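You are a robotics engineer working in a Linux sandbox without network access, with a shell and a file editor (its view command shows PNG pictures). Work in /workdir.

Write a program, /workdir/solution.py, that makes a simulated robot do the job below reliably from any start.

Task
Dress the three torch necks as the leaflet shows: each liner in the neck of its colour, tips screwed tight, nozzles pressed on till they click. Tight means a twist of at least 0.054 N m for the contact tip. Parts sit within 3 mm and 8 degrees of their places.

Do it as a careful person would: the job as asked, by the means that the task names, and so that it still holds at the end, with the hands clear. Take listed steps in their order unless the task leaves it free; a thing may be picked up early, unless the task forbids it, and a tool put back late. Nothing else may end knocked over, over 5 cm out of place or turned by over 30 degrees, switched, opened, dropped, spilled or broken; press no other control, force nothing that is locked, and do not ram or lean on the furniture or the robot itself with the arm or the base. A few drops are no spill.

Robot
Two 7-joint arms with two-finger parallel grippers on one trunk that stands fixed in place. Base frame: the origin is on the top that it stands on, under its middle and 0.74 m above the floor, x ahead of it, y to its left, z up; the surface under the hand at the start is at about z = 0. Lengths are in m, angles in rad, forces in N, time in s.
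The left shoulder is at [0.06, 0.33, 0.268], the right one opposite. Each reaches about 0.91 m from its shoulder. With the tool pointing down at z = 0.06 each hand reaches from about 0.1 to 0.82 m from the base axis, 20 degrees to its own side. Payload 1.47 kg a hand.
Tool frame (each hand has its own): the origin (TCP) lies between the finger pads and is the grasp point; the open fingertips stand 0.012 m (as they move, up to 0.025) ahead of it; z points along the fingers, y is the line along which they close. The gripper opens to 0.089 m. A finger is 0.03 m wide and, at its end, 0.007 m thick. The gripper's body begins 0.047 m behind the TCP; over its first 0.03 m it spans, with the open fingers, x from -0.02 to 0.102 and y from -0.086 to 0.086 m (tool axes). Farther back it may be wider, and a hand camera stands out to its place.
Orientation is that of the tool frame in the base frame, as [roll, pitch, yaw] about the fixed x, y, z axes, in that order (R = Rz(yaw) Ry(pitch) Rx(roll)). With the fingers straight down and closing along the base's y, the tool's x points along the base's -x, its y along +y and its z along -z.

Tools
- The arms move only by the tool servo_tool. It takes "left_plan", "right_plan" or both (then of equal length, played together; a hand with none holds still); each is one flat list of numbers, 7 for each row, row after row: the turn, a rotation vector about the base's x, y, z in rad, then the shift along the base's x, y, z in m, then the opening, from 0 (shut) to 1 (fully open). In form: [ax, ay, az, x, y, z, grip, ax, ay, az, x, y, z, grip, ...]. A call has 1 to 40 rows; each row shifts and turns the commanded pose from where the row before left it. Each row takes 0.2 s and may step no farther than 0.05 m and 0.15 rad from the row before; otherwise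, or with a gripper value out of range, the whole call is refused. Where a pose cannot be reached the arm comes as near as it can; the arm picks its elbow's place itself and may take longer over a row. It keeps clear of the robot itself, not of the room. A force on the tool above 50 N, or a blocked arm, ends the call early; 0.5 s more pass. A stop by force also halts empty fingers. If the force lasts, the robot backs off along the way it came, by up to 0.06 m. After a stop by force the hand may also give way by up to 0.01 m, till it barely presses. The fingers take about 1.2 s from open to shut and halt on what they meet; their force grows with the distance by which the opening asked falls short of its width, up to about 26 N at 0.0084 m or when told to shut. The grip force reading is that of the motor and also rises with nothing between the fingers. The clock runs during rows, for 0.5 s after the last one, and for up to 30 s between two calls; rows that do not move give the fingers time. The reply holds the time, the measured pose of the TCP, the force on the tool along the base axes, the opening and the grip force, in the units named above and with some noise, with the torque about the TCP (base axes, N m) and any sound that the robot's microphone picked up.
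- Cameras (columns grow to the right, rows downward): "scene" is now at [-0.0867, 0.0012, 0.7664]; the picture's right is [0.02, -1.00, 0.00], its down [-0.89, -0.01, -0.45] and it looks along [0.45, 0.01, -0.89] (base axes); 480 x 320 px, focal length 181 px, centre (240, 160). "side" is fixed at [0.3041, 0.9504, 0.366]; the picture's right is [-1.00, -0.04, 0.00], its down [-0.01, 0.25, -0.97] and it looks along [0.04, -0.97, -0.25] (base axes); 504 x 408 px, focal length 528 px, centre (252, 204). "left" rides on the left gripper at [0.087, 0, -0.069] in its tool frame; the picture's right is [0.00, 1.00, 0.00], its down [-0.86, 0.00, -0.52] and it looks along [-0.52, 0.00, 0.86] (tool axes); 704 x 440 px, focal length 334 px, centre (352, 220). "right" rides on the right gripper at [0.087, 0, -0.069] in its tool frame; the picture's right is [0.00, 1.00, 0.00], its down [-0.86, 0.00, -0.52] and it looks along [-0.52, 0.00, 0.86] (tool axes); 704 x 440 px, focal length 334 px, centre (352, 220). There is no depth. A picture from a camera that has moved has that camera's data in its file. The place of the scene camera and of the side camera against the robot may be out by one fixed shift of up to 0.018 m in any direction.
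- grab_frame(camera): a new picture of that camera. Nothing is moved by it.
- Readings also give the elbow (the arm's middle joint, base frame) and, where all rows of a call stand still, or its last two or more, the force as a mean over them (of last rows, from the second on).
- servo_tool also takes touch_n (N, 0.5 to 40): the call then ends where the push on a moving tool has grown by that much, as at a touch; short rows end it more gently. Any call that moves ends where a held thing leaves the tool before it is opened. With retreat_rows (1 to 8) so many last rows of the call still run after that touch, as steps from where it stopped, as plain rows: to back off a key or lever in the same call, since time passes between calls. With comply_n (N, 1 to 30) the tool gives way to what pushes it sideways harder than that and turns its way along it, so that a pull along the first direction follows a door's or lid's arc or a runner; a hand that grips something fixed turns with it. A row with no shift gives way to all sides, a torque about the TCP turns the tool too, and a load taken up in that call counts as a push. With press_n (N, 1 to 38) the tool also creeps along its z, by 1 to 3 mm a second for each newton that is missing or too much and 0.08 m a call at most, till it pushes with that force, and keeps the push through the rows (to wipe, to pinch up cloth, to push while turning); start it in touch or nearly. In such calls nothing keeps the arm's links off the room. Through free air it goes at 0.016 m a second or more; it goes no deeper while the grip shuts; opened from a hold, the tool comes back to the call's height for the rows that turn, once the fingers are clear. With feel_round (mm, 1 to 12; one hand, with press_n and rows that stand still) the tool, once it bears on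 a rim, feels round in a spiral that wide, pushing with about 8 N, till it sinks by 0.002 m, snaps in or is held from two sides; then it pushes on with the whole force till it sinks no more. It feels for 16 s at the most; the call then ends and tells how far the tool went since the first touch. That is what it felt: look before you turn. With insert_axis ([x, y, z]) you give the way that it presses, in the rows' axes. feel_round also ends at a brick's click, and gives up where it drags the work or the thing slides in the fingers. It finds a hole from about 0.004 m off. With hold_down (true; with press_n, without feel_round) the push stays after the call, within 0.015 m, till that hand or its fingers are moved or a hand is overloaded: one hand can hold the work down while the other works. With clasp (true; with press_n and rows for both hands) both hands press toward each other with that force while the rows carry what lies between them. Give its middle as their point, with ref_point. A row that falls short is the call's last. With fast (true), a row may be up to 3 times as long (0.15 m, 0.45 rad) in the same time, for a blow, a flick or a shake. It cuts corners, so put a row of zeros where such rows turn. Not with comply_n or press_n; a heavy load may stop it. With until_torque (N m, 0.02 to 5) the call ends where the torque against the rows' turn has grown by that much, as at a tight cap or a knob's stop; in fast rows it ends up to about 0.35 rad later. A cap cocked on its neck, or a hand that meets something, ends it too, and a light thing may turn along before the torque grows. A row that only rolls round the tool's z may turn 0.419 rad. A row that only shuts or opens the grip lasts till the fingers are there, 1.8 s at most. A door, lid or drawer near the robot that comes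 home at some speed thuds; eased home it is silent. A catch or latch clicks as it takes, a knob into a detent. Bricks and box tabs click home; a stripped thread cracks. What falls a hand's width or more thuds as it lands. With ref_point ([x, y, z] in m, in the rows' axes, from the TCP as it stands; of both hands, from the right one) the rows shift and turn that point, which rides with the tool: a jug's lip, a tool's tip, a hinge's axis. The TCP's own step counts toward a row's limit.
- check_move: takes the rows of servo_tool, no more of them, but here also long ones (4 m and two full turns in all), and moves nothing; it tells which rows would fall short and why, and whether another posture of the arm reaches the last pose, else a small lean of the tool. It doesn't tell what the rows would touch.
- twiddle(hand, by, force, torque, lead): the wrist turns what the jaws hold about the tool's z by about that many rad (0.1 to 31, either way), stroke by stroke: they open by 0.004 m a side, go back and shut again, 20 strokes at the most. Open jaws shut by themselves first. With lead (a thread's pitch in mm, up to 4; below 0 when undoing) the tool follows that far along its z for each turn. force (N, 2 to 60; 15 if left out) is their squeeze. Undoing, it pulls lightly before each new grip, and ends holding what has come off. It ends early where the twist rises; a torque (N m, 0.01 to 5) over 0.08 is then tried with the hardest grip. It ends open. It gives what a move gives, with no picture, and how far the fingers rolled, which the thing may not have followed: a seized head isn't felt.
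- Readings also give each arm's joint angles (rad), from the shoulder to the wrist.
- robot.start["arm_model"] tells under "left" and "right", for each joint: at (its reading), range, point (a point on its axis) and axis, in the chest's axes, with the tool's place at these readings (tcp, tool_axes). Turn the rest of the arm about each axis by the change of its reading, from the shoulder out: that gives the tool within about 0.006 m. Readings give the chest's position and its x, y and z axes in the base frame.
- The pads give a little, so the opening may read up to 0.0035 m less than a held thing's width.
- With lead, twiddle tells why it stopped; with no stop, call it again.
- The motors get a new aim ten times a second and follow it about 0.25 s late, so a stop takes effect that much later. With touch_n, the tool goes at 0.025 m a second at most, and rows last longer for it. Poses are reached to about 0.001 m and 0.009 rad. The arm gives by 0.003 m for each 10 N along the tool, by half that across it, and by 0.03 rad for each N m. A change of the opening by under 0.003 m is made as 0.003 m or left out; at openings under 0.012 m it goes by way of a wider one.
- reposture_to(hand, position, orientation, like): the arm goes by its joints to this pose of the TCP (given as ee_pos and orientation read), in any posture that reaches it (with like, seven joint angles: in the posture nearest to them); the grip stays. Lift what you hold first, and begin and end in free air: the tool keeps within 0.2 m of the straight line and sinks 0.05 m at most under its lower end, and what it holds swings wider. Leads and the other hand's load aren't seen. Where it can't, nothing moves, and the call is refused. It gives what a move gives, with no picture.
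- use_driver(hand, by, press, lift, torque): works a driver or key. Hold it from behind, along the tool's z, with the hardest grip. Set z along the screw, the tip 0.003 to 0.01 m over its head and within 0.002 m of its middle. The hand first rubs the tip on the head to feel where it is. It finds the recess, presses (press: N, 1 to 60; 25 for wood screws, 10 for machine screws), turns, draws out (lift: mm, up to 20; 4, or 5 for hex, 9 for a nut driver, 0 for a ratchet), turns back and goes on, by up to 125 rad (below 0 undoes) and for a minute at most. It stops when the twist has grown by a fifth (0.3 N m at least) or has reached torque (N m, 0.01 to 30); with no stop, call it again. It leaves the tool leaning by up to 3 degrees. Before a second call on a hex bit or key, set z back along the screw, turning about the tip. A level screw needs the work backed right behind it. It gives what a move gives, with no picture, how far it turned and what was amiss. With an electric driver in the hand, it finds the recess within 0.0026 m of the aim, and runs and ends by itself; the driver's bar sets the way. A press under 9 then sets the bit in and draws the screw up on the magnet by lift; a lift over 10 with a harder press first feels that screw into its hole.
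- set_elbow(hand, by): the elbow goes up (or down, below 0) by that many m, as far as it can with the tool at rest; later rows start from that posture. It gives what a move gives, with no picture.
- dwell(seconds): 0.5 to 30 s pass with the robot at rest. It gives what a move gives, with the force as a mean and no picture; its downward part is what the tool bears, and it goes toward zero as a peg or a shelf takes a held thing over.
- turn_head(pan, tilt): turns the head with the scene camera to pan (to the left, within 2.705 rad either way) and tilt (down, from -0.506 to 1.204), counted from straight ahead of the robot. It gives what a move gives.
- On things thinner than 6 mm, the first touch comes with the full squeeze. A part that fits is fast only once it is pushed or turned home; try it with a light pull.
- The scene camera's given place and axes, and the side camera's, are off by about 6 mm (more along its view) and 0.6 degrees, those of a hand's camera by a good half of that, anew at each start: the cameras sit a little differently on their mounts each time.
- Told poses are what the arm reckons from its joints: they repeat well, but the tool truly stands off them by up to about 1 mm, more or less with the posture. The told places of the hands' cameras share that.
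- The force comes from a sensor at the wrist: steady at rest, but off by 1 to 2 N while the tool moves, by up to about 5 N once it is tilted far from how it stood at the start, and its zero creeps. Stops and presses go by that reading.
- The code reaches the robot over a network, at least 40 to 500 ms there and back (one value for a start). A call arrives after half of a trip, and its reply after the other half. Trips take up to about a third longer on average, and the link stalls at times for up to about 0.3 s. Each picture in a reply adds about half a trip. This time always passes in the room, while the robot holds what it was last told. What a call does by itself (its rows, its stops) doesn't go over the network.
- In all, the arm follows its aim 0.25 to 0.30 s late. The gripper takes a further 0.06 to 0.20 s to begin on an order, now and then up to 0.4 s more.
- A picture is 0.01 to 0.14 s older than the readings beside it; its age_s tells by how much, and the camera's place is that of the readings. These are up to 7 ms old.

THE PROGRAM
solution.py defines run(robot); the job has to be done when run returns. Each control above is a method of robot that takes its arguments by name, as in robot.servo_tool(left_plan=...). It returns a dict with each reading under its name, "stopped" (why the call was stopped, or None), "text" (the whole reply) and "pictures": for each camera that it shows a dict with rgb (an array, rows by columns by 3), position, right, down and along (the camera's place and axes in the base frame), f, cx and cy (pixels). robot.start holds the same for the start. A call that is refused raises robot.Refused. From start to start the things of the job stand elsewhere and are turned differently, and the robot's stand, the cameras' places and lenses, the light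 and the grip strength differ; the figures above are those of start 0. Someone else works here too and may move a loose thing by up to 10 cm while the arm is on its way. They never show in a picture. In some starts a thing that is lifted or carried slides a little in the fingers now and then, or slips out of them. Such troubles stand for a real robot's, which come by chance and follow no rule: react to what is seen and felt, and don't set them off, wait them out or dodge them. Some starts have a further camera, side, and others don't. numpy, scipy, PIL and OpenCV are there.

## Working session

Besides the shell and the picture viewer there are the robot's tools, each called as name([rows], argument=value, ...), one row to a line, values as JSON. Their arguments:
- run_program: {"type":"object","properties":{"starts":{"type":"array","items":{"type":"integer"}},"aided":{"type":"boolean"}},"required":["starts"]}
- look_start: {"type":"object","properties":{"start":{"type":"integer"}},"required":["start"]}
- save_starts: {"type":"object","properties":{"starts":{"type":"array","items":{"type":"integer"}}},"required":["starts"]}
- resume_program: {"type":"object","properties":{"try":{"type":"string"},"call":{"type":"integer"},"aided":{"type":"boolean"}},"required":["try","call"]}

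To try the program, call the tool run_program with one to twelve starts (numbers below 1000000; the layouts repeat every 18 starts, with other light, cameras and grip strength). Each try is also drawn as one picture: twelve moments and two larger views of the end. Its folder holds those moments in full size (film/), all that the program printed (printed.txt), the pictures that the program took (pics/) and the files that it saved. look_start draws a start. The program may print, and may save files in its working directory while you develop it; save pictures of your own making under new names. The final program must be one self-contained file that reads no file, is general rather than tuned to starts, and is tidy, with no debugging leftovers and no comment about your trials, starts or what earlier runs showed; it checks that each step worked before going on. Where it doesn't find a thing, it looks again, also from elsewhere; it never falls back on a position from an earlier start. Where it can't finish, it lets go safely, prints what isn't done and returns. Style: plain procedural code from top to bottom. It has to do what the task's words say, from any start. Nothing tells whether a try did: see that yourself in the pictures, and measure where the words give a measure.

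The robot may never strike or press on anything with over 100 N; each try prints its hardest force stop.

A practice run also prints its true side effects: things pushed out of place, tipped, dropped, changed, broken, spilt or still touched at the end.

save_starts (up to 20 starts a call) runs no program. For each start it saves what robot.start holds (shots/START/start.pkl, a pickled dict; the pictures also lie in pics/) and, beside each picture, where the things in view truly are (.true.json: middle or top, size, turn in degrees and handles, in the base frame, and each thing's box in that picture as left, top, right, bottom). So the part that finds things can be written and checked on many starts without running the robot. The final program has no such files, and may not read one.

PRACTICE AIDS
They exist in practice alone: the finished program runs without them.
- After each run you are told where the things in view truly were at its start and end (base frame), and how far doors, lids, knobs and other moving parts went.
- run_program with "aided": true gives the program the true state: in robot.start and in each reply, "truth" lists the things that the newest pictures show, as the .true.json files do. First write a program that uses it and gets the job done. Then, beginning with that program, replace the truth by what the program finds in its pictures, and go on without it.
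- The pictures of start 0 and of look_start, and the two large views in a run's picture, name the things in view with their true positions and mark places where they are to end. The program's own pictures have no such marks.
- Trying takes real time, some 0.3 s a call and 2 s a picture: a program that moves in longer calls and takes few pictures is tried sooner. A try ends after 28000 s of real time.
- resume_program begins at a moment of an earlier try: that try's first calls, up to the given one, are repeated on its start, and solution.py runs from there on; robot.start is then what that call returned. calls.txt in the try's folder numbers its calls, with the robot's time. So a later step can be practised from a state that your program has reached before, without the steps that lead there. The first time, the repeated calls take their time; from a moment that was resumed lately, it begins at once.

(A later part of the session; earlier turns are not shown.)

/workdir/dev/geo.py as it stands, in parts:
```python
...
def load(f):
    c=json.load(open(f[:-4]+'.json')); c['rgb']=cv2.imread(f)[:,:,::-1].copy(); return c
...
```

View /workdir/v/m.png

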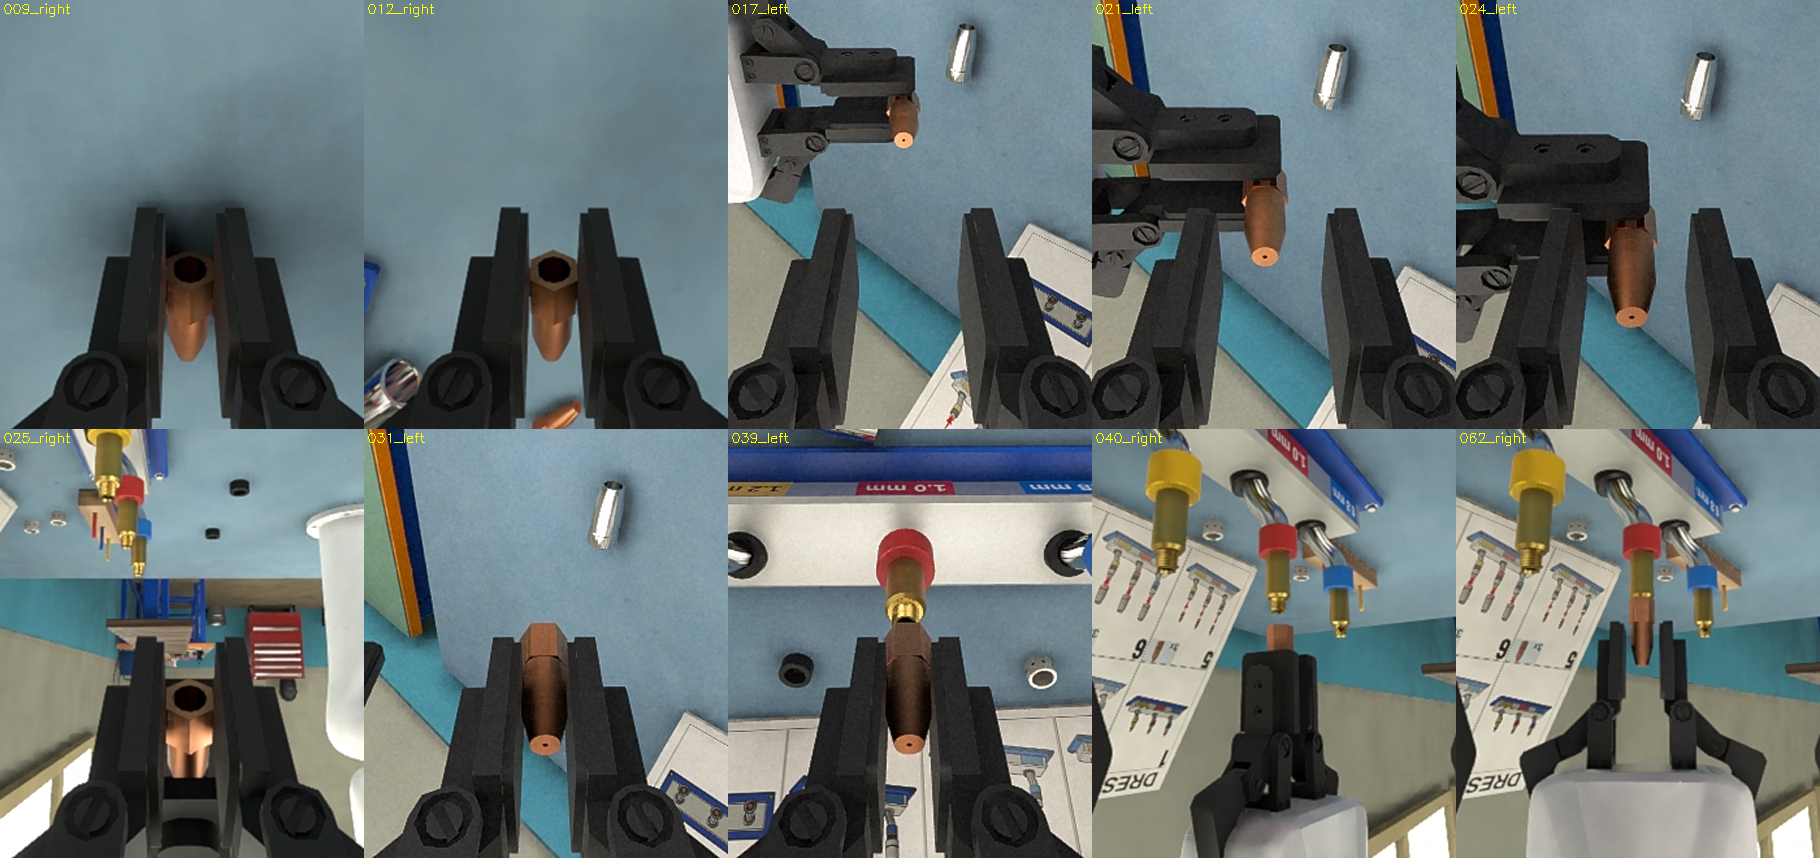

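View /workdir/v/m2.png

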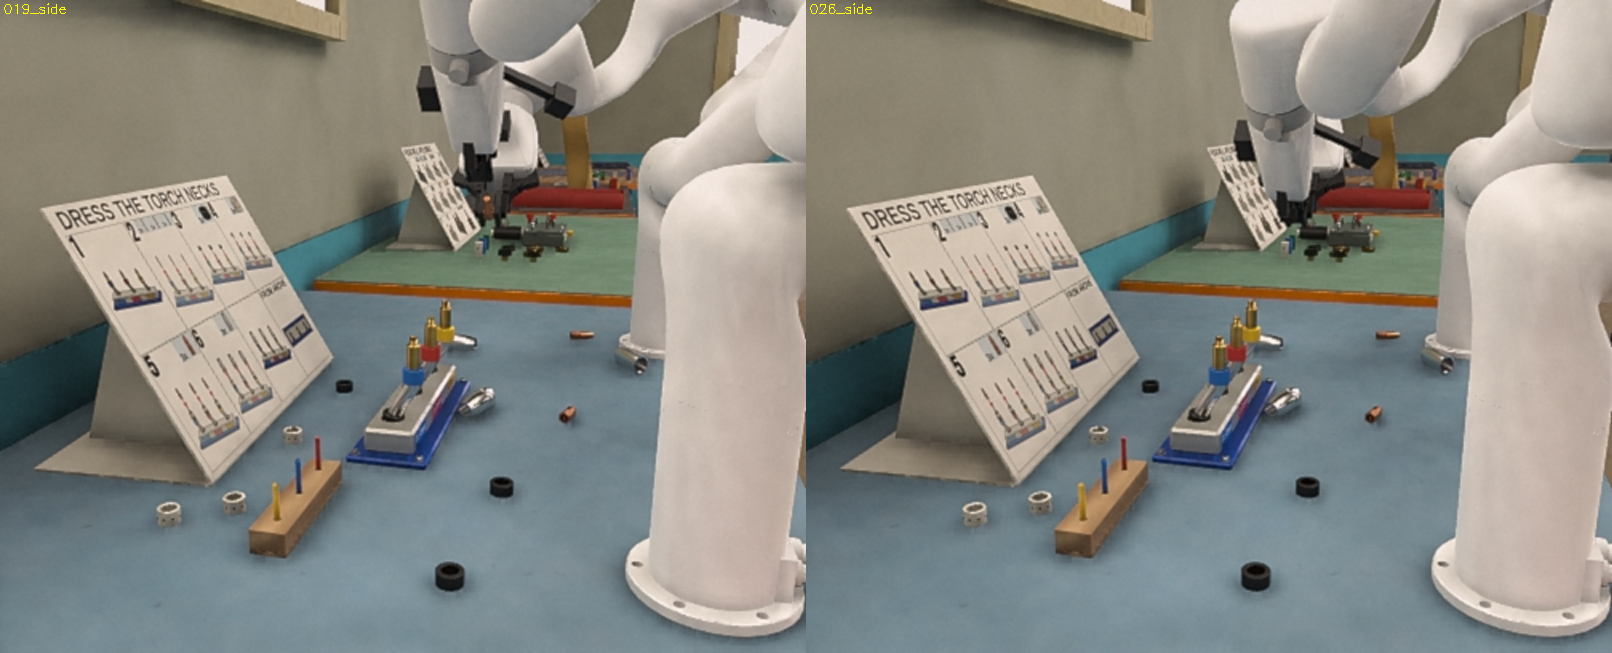

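```bash
cd /workdir; ls; ls src dev runs; cat src/10_geometry.py
```

```text
dev
pics
runs
shots
solution.py
src
start0
v
dev:
a.py
b.py
ba.py
ba2.py
c.py
core0.py
dims.py
dims2.py
dims3.py
fing.py
fing2.py
geo.py
k.py
last.sh
lib0.py
lib1.py
mont.py

runs:
002_start0
003_start0
003_start3
004_start0
005_start18

src:
10_geometry.py
20_arms.py
import cv2
import numpy as np
from scipy.spatial.transform import Rotation

MM = 0.001
X, Y, Z = np.eye(3)
DOWN = np.diag([-1.0, 1.0, -1.0])
HANDS = ("left", "right")
OPEN = 0.0888


# ---------------------------------------------------------------- geometry

def unit(v):
    v = np.asarray(v, float)
    return v / (np.linalg.norm(v, axis=-1, keepdims=True) + 1e-12)


def norm(v):
    return np.linalg.norm(v, axis=-1)


def turn(rotvec):
    return Rotation.from_rotvec(rotvec).as_matrix()


def rotvec(R):
    return Rotation.from_matrix(R).as_rotvec()


def pose(R=np.eye(3), p=(0, 0, 0)):
    T = np.eye(4)
    T[:3, :3] = R
    T[:3, 3] = p
    return T


def inverse(T):
    return pose(T[:3, :3].T, -T[:3, :3].T @ T[:3, 3])


def apply(T, points):
    return np.asarray(points) @ T[:3, :3].T + T[:3, 3]


def shifted(T, shift):
    return pose(T[:3, :3], T[:3, 3] + shift)


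def frame(axis, hint):
    """Axes with z along `axis` and x as near to `hint` as can be."""
    z = unit(axis)
    y = unit(np.cross(z, hint))
    return np.column_stack([np.cross(y, z), y, z])


def heading(angle):
    return np.array([np.cos(angle), np.sin(angle), 0.0])


def swing(a, b):
    """The shortest rotation that takes direction a to direction b."""
    axis = np.cross(a, b)
    return turn(unit(axis) * np.arctan2(norm(axis), np.dot(a, b)))


def finger_end(width):
    """How far the fingertips stand ahead of the TCP at this opening."""
    return 0.011 + np.sqrt(0.055 ** 2 - (0.0355 - (OPEN - width) / 2) ** 2) - 0.042
```

```bash
cd /workdir; cat src/20_arms.py; cat dev/lib1.py; cat dev/core0.py
```

```text
# ---------------------------------------------------------------- the arms

def arm_model(start, hand):
    """Joint axes of one arm at its start posture, and balls that cover its links."""
    model = start["arm_model"][hand]
    chest = pose(np.array(start["chest axes"]).T, start["chest position"])
    points = apply(chest, model["point"])
    axes = unit(np.array(model["axis"]) @ chest[:3, :3].T)
    tool = chest @ pose(turn(rotvec(np.array(model["tool_axes"]).T)), model["tcp"])
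    shoulder, upper, elbow, wrist, flange = points[[1, 2, 3, 5, 6]]
    forearm = axes[4] * np.dot(elbow - wrist, axes[4])
    balls = [(0, shoulder * [1, 1, k], 0.06) for k in (0.1, 0.3, 0.5, 0.7)]
    balls += [(1, shoulder + k * axes[1], 0.058) for k in (-0.045, 0, 0.045)]
    balls += [(2, shoulder + k * (upper - shoulder), 0.062) for k in (0.3, 0.55, 0.8)]
    balls += [(3, elbow + k * axes[3], 0.055) for k in (-0.04, 0.04)]
    balls += [(4, wrist + k * forearm, 0.055) for k in (0.9, 0.7, 0.5)]
    balls += [(5, wrist + 0.25 * forearm, 0.06), (5, wrist, 0.065)]
    balls += [(6, flange - k * tool[:3, 2], 0.046) for k in (0.0, 0.05, 0.1)]
    links, centres, radii = (np.array(column) for column in zip(*balls))
    return {"points": points, "axes": axes, "at": np.array(model["at"]), "range": np.array(model["range"]),
            "tool": tool, "links": links, "centres": centres, "radii": radii, "side": np.sign(axes[0, 2])}


def link_motions(arm, joints):
    """For each posture, how the base and the seven links have moved since the start."""
    angles = np.atleast_2d(joints) - arm["at"]
    motions = np.tile(np.eye(4), (len(angles), 8, 1, 1))
    for i, (point, axis) in enumerate(zip(arm["points"], arm["axes"])):
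        K = np.cross(np.eye(3), axis)
        a = angles[:, i, None, None]
        step = motions[:, i + 1]
        step[:, :3, :3] += np.sin(a) * K + (1 - np.cos(a)) * (K @ K)
        step[:, :3, 3] = point - step[:, :3, :3] @ point
        motions[:, i + 1] = motions[:, i] @ step
    return motions


def tool_poses(arm, joints):
    return link_motions(arm, joints)[:, 7] @ arm["tool"]


def arm_balls(arm, joints):
    motions = link_motions(arm, joints)[:, arm["links"]]
    return np.einsum("nkij,kj->nki", motions[..., :3, :3], arm["centres"]) + motions[..., :3, 3]


def solve_joints(arm, targets, seeds, rounds=25):
    """Postures near the seeds that reach the targets, with the upper arm's twist kept; and which ones do."""
    joints = np.array(seeds, float)
    for _ in range(rounds):
        motions = link_motions(arm, joints)
        tool = motions[:, 7] @ arm["tool"]
        error = np.hstack([targets[:, :3, 3] - tool[:, :3, 3],
                           0.2 * rotvec(targets[:, :3, :3] @ tool[:, :3, :3].transpose(0, 2, 1))])
        axes = np.einsum("nkij,kj->nki", motions[:, :7, :3, :3], arm["axes"])
        points = np.einsum("nkij,kj->nki", motions[:, :7, :3, :3], arm["points"]) + motions[:, :7, :3, 3]
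        J = np.concatenate([np.cross(axes, tool[:, None, :3, 3] - points), 0.2 * axes], axis=2)
        J[:, 2] = 0
        normal = J.transpose(0, 2, 1) @ J + 1e-4 * np.eye(6)
        step = (J @ np.linalg.solve(normal, error[..., None]))[..., 0]
        joints += step / np.maximum(1, np.abs(step).max(1, keepdims=True) / 0.5)
    joints[:, 0::2] = (joints[:, 0::2] + np.pi) % (2 * np.pi) - np.pi
    return joints, norm(error) < 0.5 * MM


def elbow_up_seeds(arm, targets, twist):
    """Rough elbow-up postures for the targets."""
    reach = targets[:, :3, 3] - 0.247 * targets[:, :3, 2] - arm["points"][1]
    bearing = np.arctan2(reach[:, 1], reach[:, 0])
    seeds = np.tile([0, 0, twist, 1.9, 0, 1.2, 0], (len(targets), 1)).astype(float)
    seeds[:, 0] = arm["side"] * bearing
    seeds[:, 1] = 2.6 * (norm(reach[:, :2]) - 0.42)
    seeds[:, 3] = 1.9 - 2.5 * (norm(reach[:, :2]) - 0.4)
    tool = tool_poses(arm, seeds)
    across = np.einsum("nji,nj->ni", tool[:, :3, :3], targets[:, :3, 0])
    seeds[:, 6] = np.sign(arm["axes"][6] @ arm["tool"][:3, 2]) * np.arctan2(across[:, 1], across[:, 0])
    return seeds


def joint_margin(arm, joints):
    return np.minimum(joints - arm["range"][:, 0], arm["range"][:, 1] - joints).min(-1)
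import numpy as np, cv2, pickle
from scipy.spatial.transform import Rotation as Rot
np.set_printoptions(suppress=True,linewidth=200)
def rpy(o): return Rot.from_euler('xyz',o).as_matrix()
DOWN=np.diag([-1.,1.,-1.])
def Rz(a): return Rot.from_rotvec([0,0,a]).as_matrix()
def Ry(a): return Rot.from_rotvec([0,a,0]).as_matrix()
def Rx(a): return Rot.from_rotvec([a,0,0]).as_matrix()
CAM=np.array([0.08665,0,-0.0697]); ALONG=np.array([-0.517,0,0.856])
LOG=open('log.txt','w')
def log(*a): print(*a,file=LOG,flush=True)
def tipz(w): return 0.011+np.sqrt(.055**2-(.0355-(.0888-w)/2)**2)-.042
class H:
    def __init__(s,robot):
        s.r=robot; s.last=robot.start; s.g={h:(robot.start[h+'_grip_width']/0.0888 if robot.start[h+'_gripper_force']<5 else 0) for h in('left','right')}
    def pose(s,h): return np.array(s.last[h+'_ee_pos']),rpy(s.last[h+'_orientation'])
    def rep(s,h,tag=''):
        r=s.last; extra=[l for l in r['text'].split('\n') if not any(l.startswith(k) for k in('left_','right_','clock','chest','head','left joints','right joints'))]
        log(tag,h[0],r['clock'],(np.array(r[h+'_ee_pos'])*1000).round(1),np.round(Rot.from_matrix(s.pose(h)[1]@DOWN).as_rotvec(),3),'F',r[h+'_ft_force'],'T',r[h+'_ft_torque'],'w',r[h+'_grip_width'],r[h+'_gripper_force'],extra or '')
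    def rows(s,h,rows,tag='',**kw):
        s.last=s.r.servo_tool(**{h+'_plan':[float(x) for r in rows for x in list(r)+[min(1,s.g[h])]]},**kw); s.rep(h,tag); return s.last
    def go(s,h,p=None,R=None,g=None,step=0.04,tag='',hold=0,**kw):
        p0,R0=s.pose(h)
        if R is None: R=R0
        if p is None: p=p0
        if g is not None: s.g[h]=g/.0888
        rv=Rot.from_matrix(R@R0.T).as_rotvec(); d=np.array(p)-p0
        n=int(min(40-hold,max(1,np.ceil(np.linalg.norm(d)/step),np.ceil(np.linalg.norm(rv)/0.14))))
        return s.rows(h,[list(rv/n)+list(d/n)]*n+[[0]*6]*hold,tag,**kw)
    def by(s,h,d,**kw): return s.go(h,s.pose(h)[0]+np.array(d)/1000,**kw)
    def snap(s,c,names=()):
        r=s.r.grab_frame(camera=c)
        for t in r.get('truth',[]):
            if any(n in t['name'] for n in names) and np.hypot(t['centre'][0]-.34,t['centre'][1]-.05)<.11: log('    truth',t['name'],t['centre'],t['tilt'],t['yaw'],t['foot_top_z'])
        return r
    def look(s,h,pt,dist,yaw,pitch):
        R=Rz(yaw)@Ry(pitch)@DOWN
        s.go(h,np.array(pt)-R@(ALONG*dist+CAM),R)
def fr(z,x):
    z=np.array(z,float);z/=np.linalg.norm(z);y=np.cross(z,x);y/=np.linalg.norm(y);return np.c_[np.cross(y,z),y,z]
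def jump(h,hand,p,R,twist=0,tag='jump'):
    A=h.arms[hand]; T=pose(R,p)[None]; q,ok=solve_joints(A,T,elbow_up_seeds(A,T,twist))
    log('  want',q[0].round(2),ok)
    h.last=h.r.reposture_to(hand=hand,position=[float(x) for x in p],orientation=[float(x) for x in Rot.from_matrix(R).as_euler('xyz')],like=[float(x) for x in q[0]])
    h.rep(hand,tag); log('  got ',np.round(h.last[hand+'_joint angles'],2))
def fine(h,hand,p,R=None,n=3):
    for i in range(n):
        if np.abs(h.pose(hand)[0]-p).max()<.0003: break
        h.go(hand,p,R,tag='fine')
def truth(h,names):
    for t in h.last.get('truth',[]):
        if any(n in t['name'] for n in names) and t['centre'][2]>.03: log('    truth',t['name'],t['centre'],t['tilt'],t['yaw'],t['foot_top_z'])
exec(open('/workdir/src/10_geometry.py').read())
CAMERA_TILT = 0.54314
CAMERA = pose(np.array([[0, 1, 0], [-np.cos(CAMERA_TILT), 0, -np.sin(CAMERA_TILT)],
                        [-np.sin(CAMERA_TILT), 0, np.cos(CAMERA_TILT)]]).T, [0.08665, 0, -0.0697])
def make_view(picture, mount, width):
    told = pose(turn(rotvec(np.array([picture["right"], picture["down"], picture["along"]]).T)), picture["position"])
    tool = told @ inverse(CAMERA)
    rgb = np.asarray(picture["rgb"], np.float32) / 255
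    return {"rgb": cv2.GaussianBlur(rgb, (0, 0), 0.6), "tool": tool, "camera": tool @ mount, "width": width,
            "f": picture["f"], "centre": np.array([picture["cx"], picture["cy"]]) - 0.5}
def project(view, points):
    q = apply(inverse(view["camera"]), points)
    return q[..., :2] / np.maximum(q[..., 2:], 1e-3) * view["f"] + view["centre"]
def sample(image, uv):
    uv = uv.astype(np.float32)
    return cv2.remap(image, uv[..., 0], uv[..., 1], cv2.INTER_CUBIC, borderMode=cv2.BORDER_REPLICATE)
def image_edges(view, points, tangents):
    uv = project(view, points)
    along = unit(project(view, points + tangents * 1e-4) - uv)
    return uv, along[:, ::-1] * [1, -1]
def find_edges(view, uv, normals, reach):
    steps = np.arange(-reach - 1, reach + 1.01, 0.5)
    line = uv[:, None] + steps[None, :, None] * normals[:, None]
    along = (normals[:, ::-1] * [1, -1])[:, None]
    values = sum(sample(view["rgb"], line + k * along) for k in (-1, 0, 1)) / 3
    slope = norm(values[:, 2:] - values[:, :-2])
    steps = steps[1:-1]
    peak = (slope[:, 1:-1] >= slope[:, :-2]) & (slope[:, 1:-1] >= slope[:, 2:])
    merit = peak * np.sqrt(slope[:, 1:-1]) * np.exp(-0.7 * (steps[1:-1] / reach) ** 2)
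    best = merit.argmax(1) + 1
    rows = np.arange(len(uv))
    a, b, c = slope[rows, best - 1], slope[rows, best], slope[rows, best + 1]
    offset = steps[best] + 0.5 * np.clip(0.5 * (a - c) / (a - 2 * b + c - 1e-9), -1, 1)
    return offset, b * (merit.max(1) > 0)
def mount_of(m):
    m=np.array(m)*1e-3
    return CAMERA@pose(turn(m[3:]),m[:3])
```

View /workdir/start0/pics/000_scene.png

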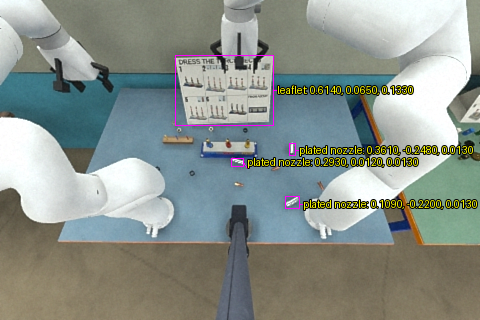

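View /workdir/start0/pics/000_right.png

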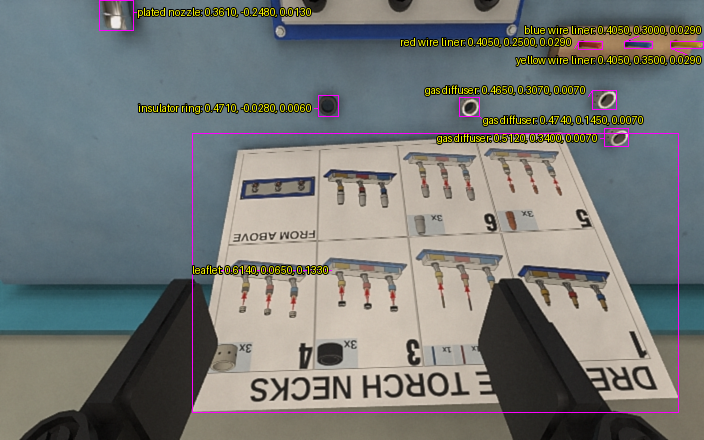

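```bash
cd /workdir; cat solution.py | sed -n '/^def run/,$p'; cat dev/b.py; cat dev/fing.py; cat dev/mont.py
```

```text
def run(robot):
    h=H(robot); L='left'; R='right'; h.arms={k:arm_model(robot.start,k) for k in HANDS}
    jump(h,L,[.33,.3,.25],Rz(-1)@DOWN)
    a=heading(np.radians(114)); base=np.array([.261,-.163,.006])-a*.0185
    Rg=fr(-Z,-a); p=base+a*(.013-.016); p[2]=.0262
    jump(h,R,p+[0,0,.12],Rg); h.go(R,p+[0,0,.03],Rg,.03); h.snap(R); h.go(R,p,Rg); h.go(R,g=0,tag='grip'); h.snap(R)
    G=inverse(pose(h.pose(R)[1],h.pose(R)[0]))@pose(fr(a,Z),base)
    h.by(R,[0,0,60],step=.02); h.snap(R); truth(h,['tip'])
    a2=unit([0,1,1]); P=pose(fr(a2,[0,-1,1]),[.3,-.12,.22]); TA=P@inverse(G)
    jump(h,R,TA[:3,3],TA[:3,:3]); truth(h,['tip'])
    RB=fr(-a2,-X); pB=P[:3,3]+a2*(.0155+.025)
    jump(h,L,pB+a2*.08,RB); h.go(L,g=.028); h.snap(L); h.snap(R); h.snap('side')
    h.go(L,pB+a2*.02,RB); h.snap(L); h.go(L,pB,RB,step=.002,touch_n=5); h.snap(L); h.snap(R);h.snap('side')
    h.go(L,g=0,tag='grip'); h.rep(R); truth(h,['tip'])
    h.go(R,g=.03,hold=2); h.rep(L); h.go(R,h.pose(R)[0]-TA[:3,2]*.06); h.snap(L); h.snap(R); truth(h,['tip'])
    N=np.array([.340,.050,.127])
    Ro=Rz(1.0)@Ry(-.7)@DOWN; h.go(R,[.26,-.16,.22]); jump(h,L,N+[0,0,.1],DOWN); truth(h,['tip'])
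    jump(h,R,[.27,-.06,.19],Ro); h.go(R,g=.0888)
    h.go(L,N+[0,0,.048],DOWN); fine(h,L,N+[0,0,.048],DOWN); h.snap(L); h.snap(R); truth(h,['tip'])
    h.by(L,[0,0,-16],step=.0004,touch_n=4,tag='in'); h.snap(R); truth(h,['tip'])
    h.rows(L,[[0]*6]*5,press_n=5,tag='press'); truth(h,['tip'])
    h.go(L,g=.03,hold=5,tag='open'); h.snap(L); h.snap(R); truth(h,['tip'])
    h.go(L,g=0,tag='grip'); truth(h,['tip'])
    for i in range(6):
        h.last=robot.twiddle(hand=L,by=9,lead=1.0,torque=.08); h.rep(L,'twiddle'); truth(h,['tip'])
    h.snap(R); h.snap(L)
import json,glob
for i in range(18):
    T={}
    for f in glob.glob(f'shots/{i}/pics/*.true.json'):
        for t in json.load(open(f))['things']:
            T[(t['name'],tuple(t['centre']))]=t
    print('--',i,len(T))
    names=sorted(set(k[0] for k in T))
    short={'blue wire liner':'B','red wire liner':'R','yellow wire liner':'Y'}
    s=''
    for n in names:
        L=[t for k,t in T.items() if k[0]==n]
        s+=' '+short.get(n,n.split()[-1])+':'+' '.join('(%d,%d%s)'%(t['centre'][0]*1000,t['centre'][1]*1000,(',%d'%t['yaw'] if t['tilt'] or n=='leaflet' else '')) for t in L)
    print(s)
    if i==0: sizes={k[0]:(t['size'],t['foot_top_z']) for k,t in T.items()}
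    else:
        for k,t in T.items():
            if k[0] not in sizes or sizes[k[0]]!=(t['size'],t['foot_top_z']): print('   DIFF',k,t['size'],t['foot_top_z'],t['tilt'])
import pickle,sys,numpy as np,cv2
from scipy.optimize import least_squares
from scipy.spatial.transform import Rotation as Rot
from scipy.ndimage import map_coordinates
np.set_printoptions(suppress=True,linewidth=200)
O=[];A=[]
for i in range(18):
    s=pickle.load(open(f'shots/{i}/start.pkl','rb'))
    for h in('left','right'):
        c=s['pictures'][h]; R=np.array(s['arm_model'][h]['tool_axes']).T; R=Rot.from_euler('xyz',s[h+'_orientation']).as_matrix()
        O.append(R.T@(np.array(c['position'])-s[h+'_ee_pos'])); A.append(R.T@np.array([c['right'],c['down'],c['along']]).T)
print(np.mean(O,0)*1000,np.std(O,0)*1000); print(np.mean(A,0)); print(np.arcsin(-np.mean(A,0)[0,2]))
O0=np.mean(O,0)*1000; O0[1]=0; an=np.arcsin(-np.mean(A,0)[0,2])
R0=np.array([[0,1,0],[-np.cos(an),0,-np.sin(an)],[-np.sin(an),0,np.cos(an)]]).T
def ez(w): return np.sqrt(55**2-(35.465-(88.8-w)/2)**2)-42.039
names='xp t ze zp xq xr t2 zr'.split()
G0=np.array([16,6.,12,11,15,8,12,-5.])
def segs(g,w):
    xp,t,ze,zp,xq,xr,t2,zr=g
    S=[((xp,t,ze-14),(xp,t,ze-2.5)),((xp,2.8,ze),(xp,t-1.2,ze)),((9,0,zp),(-9,0,zp)),((-xq,0,zp-6),(-xq,0,zp-28))]
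    if w<60: S+=[((xr,t2-1,zr),(xr,t2-2.5,zr)),((xr,t2,zr-2),(xr,t2,zr-14))]
    else: S[0]=((xp,t,ze-14),(xp,t,ze-2.5))
    if w<5: S=[S[0],S[1],S[4],S[5]]
    P=[];T=[];K=[]
    for sg in(1,-1):
        for k,(a,b) in enumerate(S):
            a=np.array(a,float);b=np.array(b,float); n=5 if abs(a[1]-b[1])>0.01 else 20
            p=a+np.linspace(0,1,n)[:,None]*(b-a)+[0,w/2,ez(w)]
            P.append(p*[1,sg,1]);T.append(np.tile((b-a)*[1,sg,1]/np.linalg.norm(b-a),(n,1)));K+=[k]*n
    return np.vstack(P),np.vstack(T),np.array(K)
def proj(m,P):
    R=R0@Rot.from_rotvec(m[3:]*1e-3).as_matrix(); o=O0+R0@m[:3]
    q=(P-o)@R; return q[:,:2]/q[:,2:]*333.6+[351.5,219.5]
def meas(img,m,g,w,rng):
    P,T,K=segs(g,w); u=proj(m,P); t=proj(m,P+T*.1)-u; t/=np.linalg.norm(t,axis=1,keepdims=True); n=t[:,::-1]*[1,-1]
    s=np.arange(-rng-1,rng+1.01,.25); X=u[:,None]+s[None,:,None]*n[:,None]
    v=map_coordinates(img,[X[...,1],X[...,0]],order=3,prefilter=True,mode='nearest')
    d=abs(v[:,6:]-v[:,:-6]); s=s[3:-3]; i=np.clip(d.argmax(1),1,len(s)-2); r=np.arange(len(i))
    a,b,c=d[r,i-1],d[r,i],d[r,i+1]; off=s[i]+.25*np.clip(.5*(a-c)/(a-2*b+c-1e-9),-1,1)
    return u+off[:,None]*n,n,(b>0.08)&(u[:,1]<436)
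def prep(rgb):
    g=cv2.GaussianBlur(rgb.astype(np.float32).max(2)/255,(0,0),.6); return np.minimum(g,0.7)
D=[]
for f in('runs/003_start0/log.pkl','runs/003_start3/log.pkl'):
    L=pickle.load(open(f,'rb'))
    for h in('right','left'):
        D.append([(prep(c['rgb']),r[h+'_grip_width']*1000) for hh,r,c in L if hh==h][10:])
M=np.array([[2.6,3.7,5,5,-8,3.6],[-3.1,4.6,-2.2,7.9,2,-3.5],[-1.5,-4.4,-.2,3,-5,3.4],[1.85,-1.4,-1,4.5,-1.5,-8.3]])
g=G0.copy()
def draw(name):
    ims=[]
    for img,w in D[0]:
        im=cv2.cvtColor(cv2.resize((img[240:,100:600]/.7*255).astype(np.uint8),None,fx=1.8,fy=1.8),8)
        for u in (proj(M[0],segs(g,w)[0])+.5-[100,240])*1.8-.5: cv2.circle(im,tuple(np.round(u).astype(int)),1,(0,0,255),-1)
        ims.append(im)
    cv2.imwrite(name,np.vstack([np.hstack(ims[:2]),np.hstack(ims[2:])]))
if __name__=='__main__':
  for rng in(8,6,4,3,2,1.5,1.5):
    E=[[meas(img,M[i],g,w,rng) for img,w in d] for i,d in enumerate(D)]
    def fun(x):
        gg=np.r_[x[24:]]; r=[]
        for i,d in enumerate(D):
            for (img,w),(q,n,ok) in zip(d,E[i]):
                r.append((((proj(x[6*i:6*i+6],segs(gg,w)[0])-q)*n).sum(1))[ok])
        return np.r_[np.concatenate(r),(gg[0]-gg[4]-1)*.0,(gg[2]-12)*10,(gg[4]-15)*10,(gg-G0)*.01,x[:24]*.01]
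    s=least_squares(fun,np.r_[M.ravel(),g],loss='cauchy',f_scale=max(.2,rng/6)); M=s.x[:24].reshape(4,6); g=s.x[24:]
    print(rng,np.median(abs(s.fun)).round(3),dict(zip(names,g.round(2).tolist())))
  print(M.round(2)); draw('v/m.png')
  for (img,w),(q,n,ok) in zip(D[0],E[0]):
    P,T,K=segs(g,w); r=((proj(M[0],P)-q)*n).sum(1); h=len(K)//2
    print(w,[np.median(r[:h][K[:h]==k]).round(2).item() for k in set(K)],[np.median(-r[h:][K[:h]==k]).round(2).item() for k in set(K)])
import sys,glob,cv2,numpy as np,os
# usage: mont.py out cols scale [crop=x0,y0,x1,y1] [rot] files...
a=sys.argv[1:]; out=a[0]; cols=int(a[1]); sc=float(a[2]); a=a[3:]
crop=None; rot=False
while a[0].startswith('crop=') or a[0]=='rot':
    if a[0]=='rot': rot=True
    else: crop=list(map(int,a[0][5:].split(',')))
    a=a[1:]
ims=[]
for f in a:
    im=cv2.imread(f)
    if crop: im=im[crop[1]:crop[3],crop[0]:crop[2]]
    if rot: im=im[::-1,::-1]
    im=cv2.resize(im,None,fx=sc,fy=sc,interpolation=cv2.INTER_CUBIC if sc>1 else cv2.INTER_AREA)
    cv2.putText(im,os.path.basename(f)[:-4],(3,13),0,0.45,(0,255,255),1)
    ims.append(im)
h=max(i.shape[0] for i in ims); w=max(i.shape[1] for i in ims)
rows=(len(ims)+cols-1)//cols
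M=np.zeros((rows*h,cols*w,3),np.uint8)
for k,i in enumerate(ims): M[k//cols*h:k//cols*h+i.shape[0],k%cols*w:k%cols*w+i.shape[1]]=i
cv2.imwrite(out,M)
```

```bash
cd /workdir; OMP_NUM_THREADS=1 python dev/b.py; python -c "
import pickle
s=pickle.load(open('shots/0/start.pkl','rb'))
print(s.keys()); print(s['text'][-1500:]); print(s['arm_model'])
"
```

```text
-- 0 16
 B:(405,300) tip:(183,0,-104) (261,-163,114) (180,-356,-160) diffuser:(512,340) (465,307) (474,145) ring:(471,-28) (235,213) (254,375) leaflet:(614,65,-87) nozzle:(361,-248,172) (109,-220,-59) (293,12,71) R:(405,250) Y:(405,350)
-- 1 16
 B:(305,150) tip:(332,-397,102) (320,-311,142) (237,-360,-123) diffuser:(128,197) (321,-117) (138,-31) ring:(399,249) (253,199) (35,-106) leaflet:(478,-127,-86) nozzle:(227,-305,-169) (354,-224,-179) (152,-303,-91) R:(305,100) Y:(305,200)
   DIFF ('plated nozzle', (0.354, -0.224, 0.013)) [0.026, 0.026, 0.054] [-0.003, 0.029] 90
-- 2 16
 B:(305,250) tip:(407,-164,-5) (159,-106,-57) (445,-255,-50) diffuser:(54,214) (261,204) (219,194) ring:(93,11) (115,198) (257,380) leaflet:(518,104,-99) nozzle:(2,-183,-40) (339,94,133) (237,-223,-34) R:(305,200) Y:(305,300)
-- 3 16
 B:(405,200) tip:(439,28,2) (214,-293,-45) (242,-160,-170) diffuser:(152,360) (195,7) (172,305) ring:(341,164) (222,-77) (348,299) leaflet:(622,-75,-81) nozzle:(106,-158,6) (457,-128,109) (426,-245,-23) R:(405,150) Y:(405,250)
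-- 4 16
 B:(305,250) tip:(185,-212,-167) (369,-208,164) (342,13,-43) diffuser:(329,65) (101,202) (244,224) ring:(243,178) (97,70) (174,55) leaflet:(525,-84,-93) nozzle:(393,-383,155) (249,-319,27) (87,-74,174) R:(305,200) Y:(305,300)
-- 5 15
 B:(405,200) tip:(203,-38,50) (175,-204,-122) (201,-101,162) diffuser:(441,-72) (146,17) (200,305) ring:(238,81) (242,194) leaflet:(591,26,-92) nozzle:(201,-443,41) (249,-249,-125) (339,-303,70) R:(405,150) Y:(405,250)
-- 6 16
 B:(355,150) tip:(222,-374,-16) (401,-101,-30) (422,-382,142) diffuser:(111,-94) (185,-142) (414,4) ring:(468,62) (172,21) (453,206) leaflet:(571,-198,-90) nozzle:(399,-282,-158) (183,-184,1) (114,-411,-160) R:(355,100) Y:(355,200)
-- 7 16
 B:(355,250) tip:(277,-198,-163) (222,-104,-99) (344,-160,28) diffuser:(300,187) (280,253) (212,403) ring:(385,65) (481,304) (133,163) leaflet:(550,-89,-83) nozzle:(262,-326,100) (140,-140,168) (141,-395,-93) R:(355,200) Y:(355,300)
-- 8 16
 B:(405,200) tip:(341,-236,55) (297,-410,-28) (265,-22,178) diffuser:(262,-127) (260,289) (553,333) ring:(449,82) (223,-90) (323,258) leaflet:(621,-52,-82) nozzle:(458,-89,84) (430,-311,85) (172,-287,-32) R:(405,150) Y:(405,250)
-- 9 16
 B:(405,200) tip:(193,-337,70) (434,-240,-28) (273,-32,-20) diffuser:(433,6) (342,240) (339,133) ring:(459,74) (496,314) (303,379) leaflet:(626,-74,-90) nozzle:(381,-496,-165) (224,-12,87) (305,-316,-34) R:(405,150) Y:(405,250)
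-- 10 16
 B:(405,300) tip:(453,-5,-49) (266,127,119) (242,-177,-38) diffuser:(232,229) (318,319) (453,208) ring:(251,-83) (350,244) (261,347) leaflet:(596,-87,-90) nozzle:(365,-125,21) (284,-22,141) (330,-344,139) R:(405,250) Y:(405,350)
   DIFF ('plated nozzle', (0.284, -0.022, 0.013)) [0.026, 0.026, 0.054] [-0.005, 0.031] 90
-- 11 16
 B:(355,150) tip:(371,36,-77) (343,-302,20) (206,-489,121) diffuser:(371,-35) (213,-20) (297,257) ring:(225,-100) (253,148) (146,122) leaflet:(545,-24,-76) nozzle:(23,-245,156) (215,-275,-42) (211,-193,-158) R:(355,100) Y:(355,200)
-- 12 15
 B:(405,200) tip:(436,-367,69) (447,-153,-121) diffuser:(434,304) (457,-105) (294,-15) ring:(260,320) (483,273) (445,68) leaflet:(616,-42,-100) nozzle:(229,-258,143) (200,-78,-165) (356,-245,12) R:(405,150) Y:(405,250)
-- 13 16
 B:(355,200) tip:(166,-75,-20) (249,-99,88) (62,-146,30) diffuser:(90,4) (329,379) (228,104) ring:(422,161) (536,247) (146,29) leaflet:(577,-89,-90) nozzle:(252,-29,-91) (414,-452,40) (196,-160,-10) R:(355,150) Y:(355,250)
-- 14 15
 B:(355,200) tip:(257,144,53) (380,-259,-180) (321,-285,99) diffuser:(140,63) (221,276) ring:(389,-184) (395,-128) (209,233) leaflet:(569,-1,-100) nozzle:(161,-16,127) (368,-65,-81) (414,-405,-178) R:(355,150) Y:(355,250)
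-- 15 16
 B:(405,100) tip:(181,-241,168) (194,-188,33) (329,-355,17) diffuser:(213,-137) (443,-139) (352,201) ring:(95,123) (341,51) (264,-155) leaflet:(617,-212,-99) nozzle:(258,-406,16) (156,-108,49) (403,-520,0) R:(405,50) Y:(405,150)
-- 16 16
 B:(405,300) tip:(283,-50,32) (420,-189,98) (412,-286,-115) diffuser:(451,-40) (395,473) (129,222) ring:(448,96) (210,54) (348,273) leaflet:(633,27,-92) nozzle:(192,-17,-32) (180,-271,-130) (324,-147,-6) R:(405,250) Y:(405,350)
-- 17 16
 B:(405,100) tip:(263,-92,123) (250,-514,-45) (467,-384,26) diffuser:(164,-241) (398,260) (179,-203) ring:(173,-159) (341,85) (339,133) leaflet:(615,-119,-93) nozzle:(216,-389,-17) (458,-58,134) (443,-303,93) R:(405,50) Y:(405,150)
dict_keys(['stopped', 'text', 'clock', 'left_ee_pos', 'left_orientation', 'left_ft_force', 'left_ft_torque', 'left_grip_width', 'left_gripper_force', 'left_joint angles', 'left_elbow', 'right_ee_pos', 'right_orientation', 'right_ft_force', 'right_ft_torque', 'right_grip_width', 'right_gripper_force', 'right_joint angles', 'right_elbow', 'chest position', 'chest axes', 'head pan, tilt', 'pictures', 'arm_model'])
clock: 0.0
left_ee_pos: [0.4161, 0.4873, 0.3248]
left_orientation: [3.142, 0.0, 3.14]
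left_ft_force: [0.0, 0.0, 0.0]
left_ft_torque: [0.0, 0.0, 0.0]
left_grip_width: 0.0888
left_gripper_force: 0.0
left_joint angles: [-0.522, -0.307, 0.089, 2.075, 0.028, 1.372, 2.698]
left_elbow: [0.0289, 0.3069, 0.563]
right_ee_pos: [0.4625, 0.0013, 0.3649]
right_orientation: [-3.14, 0.0, -3.14]
right_ft_force: [0.0, 0.0, 0.0]
right_ft_torque: [0.0, 0.0, 0.0]
right_grip_width: 0.0888
right_gripper_force: 0.0
right_joint angles: [0.492, 0.169, 0.225, 1.445, -0.038, 1.531, -2.428]
right_elbow: [0.1431, -0.272, 0.5481]
chest position: [-0.0001, -0.0, 0.268]
chest axes: [[1.0, 0.0, 0.0], [0.0, 1.0, 0.0], [0.0, 0.0, 1.0]]
head pan, tilt: [0.016, 1.107]
{'left': {'at': [-0.5215, -0.30665, 0.08936, 2.07467, 0.02758, 1.37165, 2.69776], 'range': [[-3.05433, 3.05433], [-2.02458, 2.05949], [-3.05433, 3.05433], [-0.05236, 3.15905], [-3.05433, 3.05433], [-1.65806, 3.10669], [-3.05433, 3.05433]], 'point': [[0.06, 0.33, 0.0], [0.06, 0.33, 0.0], [-0.0167, 0.2859, 0.2794], [0.0289, 0.3067, 0.2952], [0.3472, 0.4548, 0.3036], [0.3472, 0.4548, 0.3036], [0.4159, 0.4874, 0.2067]], 'axis': [[0.0, 0.0, -1.0], [-0.4982, 0.8671, 0.0], [0.2617, 0.1504, -0.9534], [-0.4224, 0.906, 0.027], [-0.8863, -0.4191, 0.1971], [-0.4275, 0.904, -0.0001], [-0.0008, -0.0003, 1.0]], 'slides': [False, False, False, False, False, False, False], 'tcp': [0.4161, 0.4874, 0.0569], 'tool_axes': [[-1.0, 0.0022, -0.0008], [0.0022, 1.0, 0.0003], [0.0008, 0.0003, -1.0]]}, 'right': {'at': [0.49166, 0.16965, 0.22497, 1.44566, -0.03822, 1.53118, -2.42775], 'range': [[-3.05433, 3.05433], [-2.02458, 2.05949], [-3.05433, 3.05433], [-0.05236, 3.15905], [-3.05433, 3.05433], [-1.65806, 3.10669], [-3.05433, 3.05433]], 'point': [[0.06, -0.33, 0.0], [0.06, -0.33, 0.0], [0.1036, -0.3066, 0.2888], [0.1426, -0.2725, 0.2802], [0.4052, -0.0483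, 0.3438], [0.4052, -0.0483, 0.3438], [0.4626, 0.0015, 0.2467]], 'axis': [[0.0, 0.0, 1.0], [-0.4722, 0.8815, 0.0], [0.1489, 0.0797, 0.9856], [-0.6541, 0.7555, 0.0377], [0.7544, 0.6552, -0.0403], [-0.6557, 0.755, -0.0005], [-0.0003, -0.0009, -1.0]], 'slides': [False, False, False, False, False, False, False], 'tcp': [0.4625, 0.0013, 0.0969], 'tool_axes': [[-1.0, -0.0012, 0.0003], [-0.0012, 1.0, -0.0009], [-0.0003, -0.0009, -1.0]]}}
```

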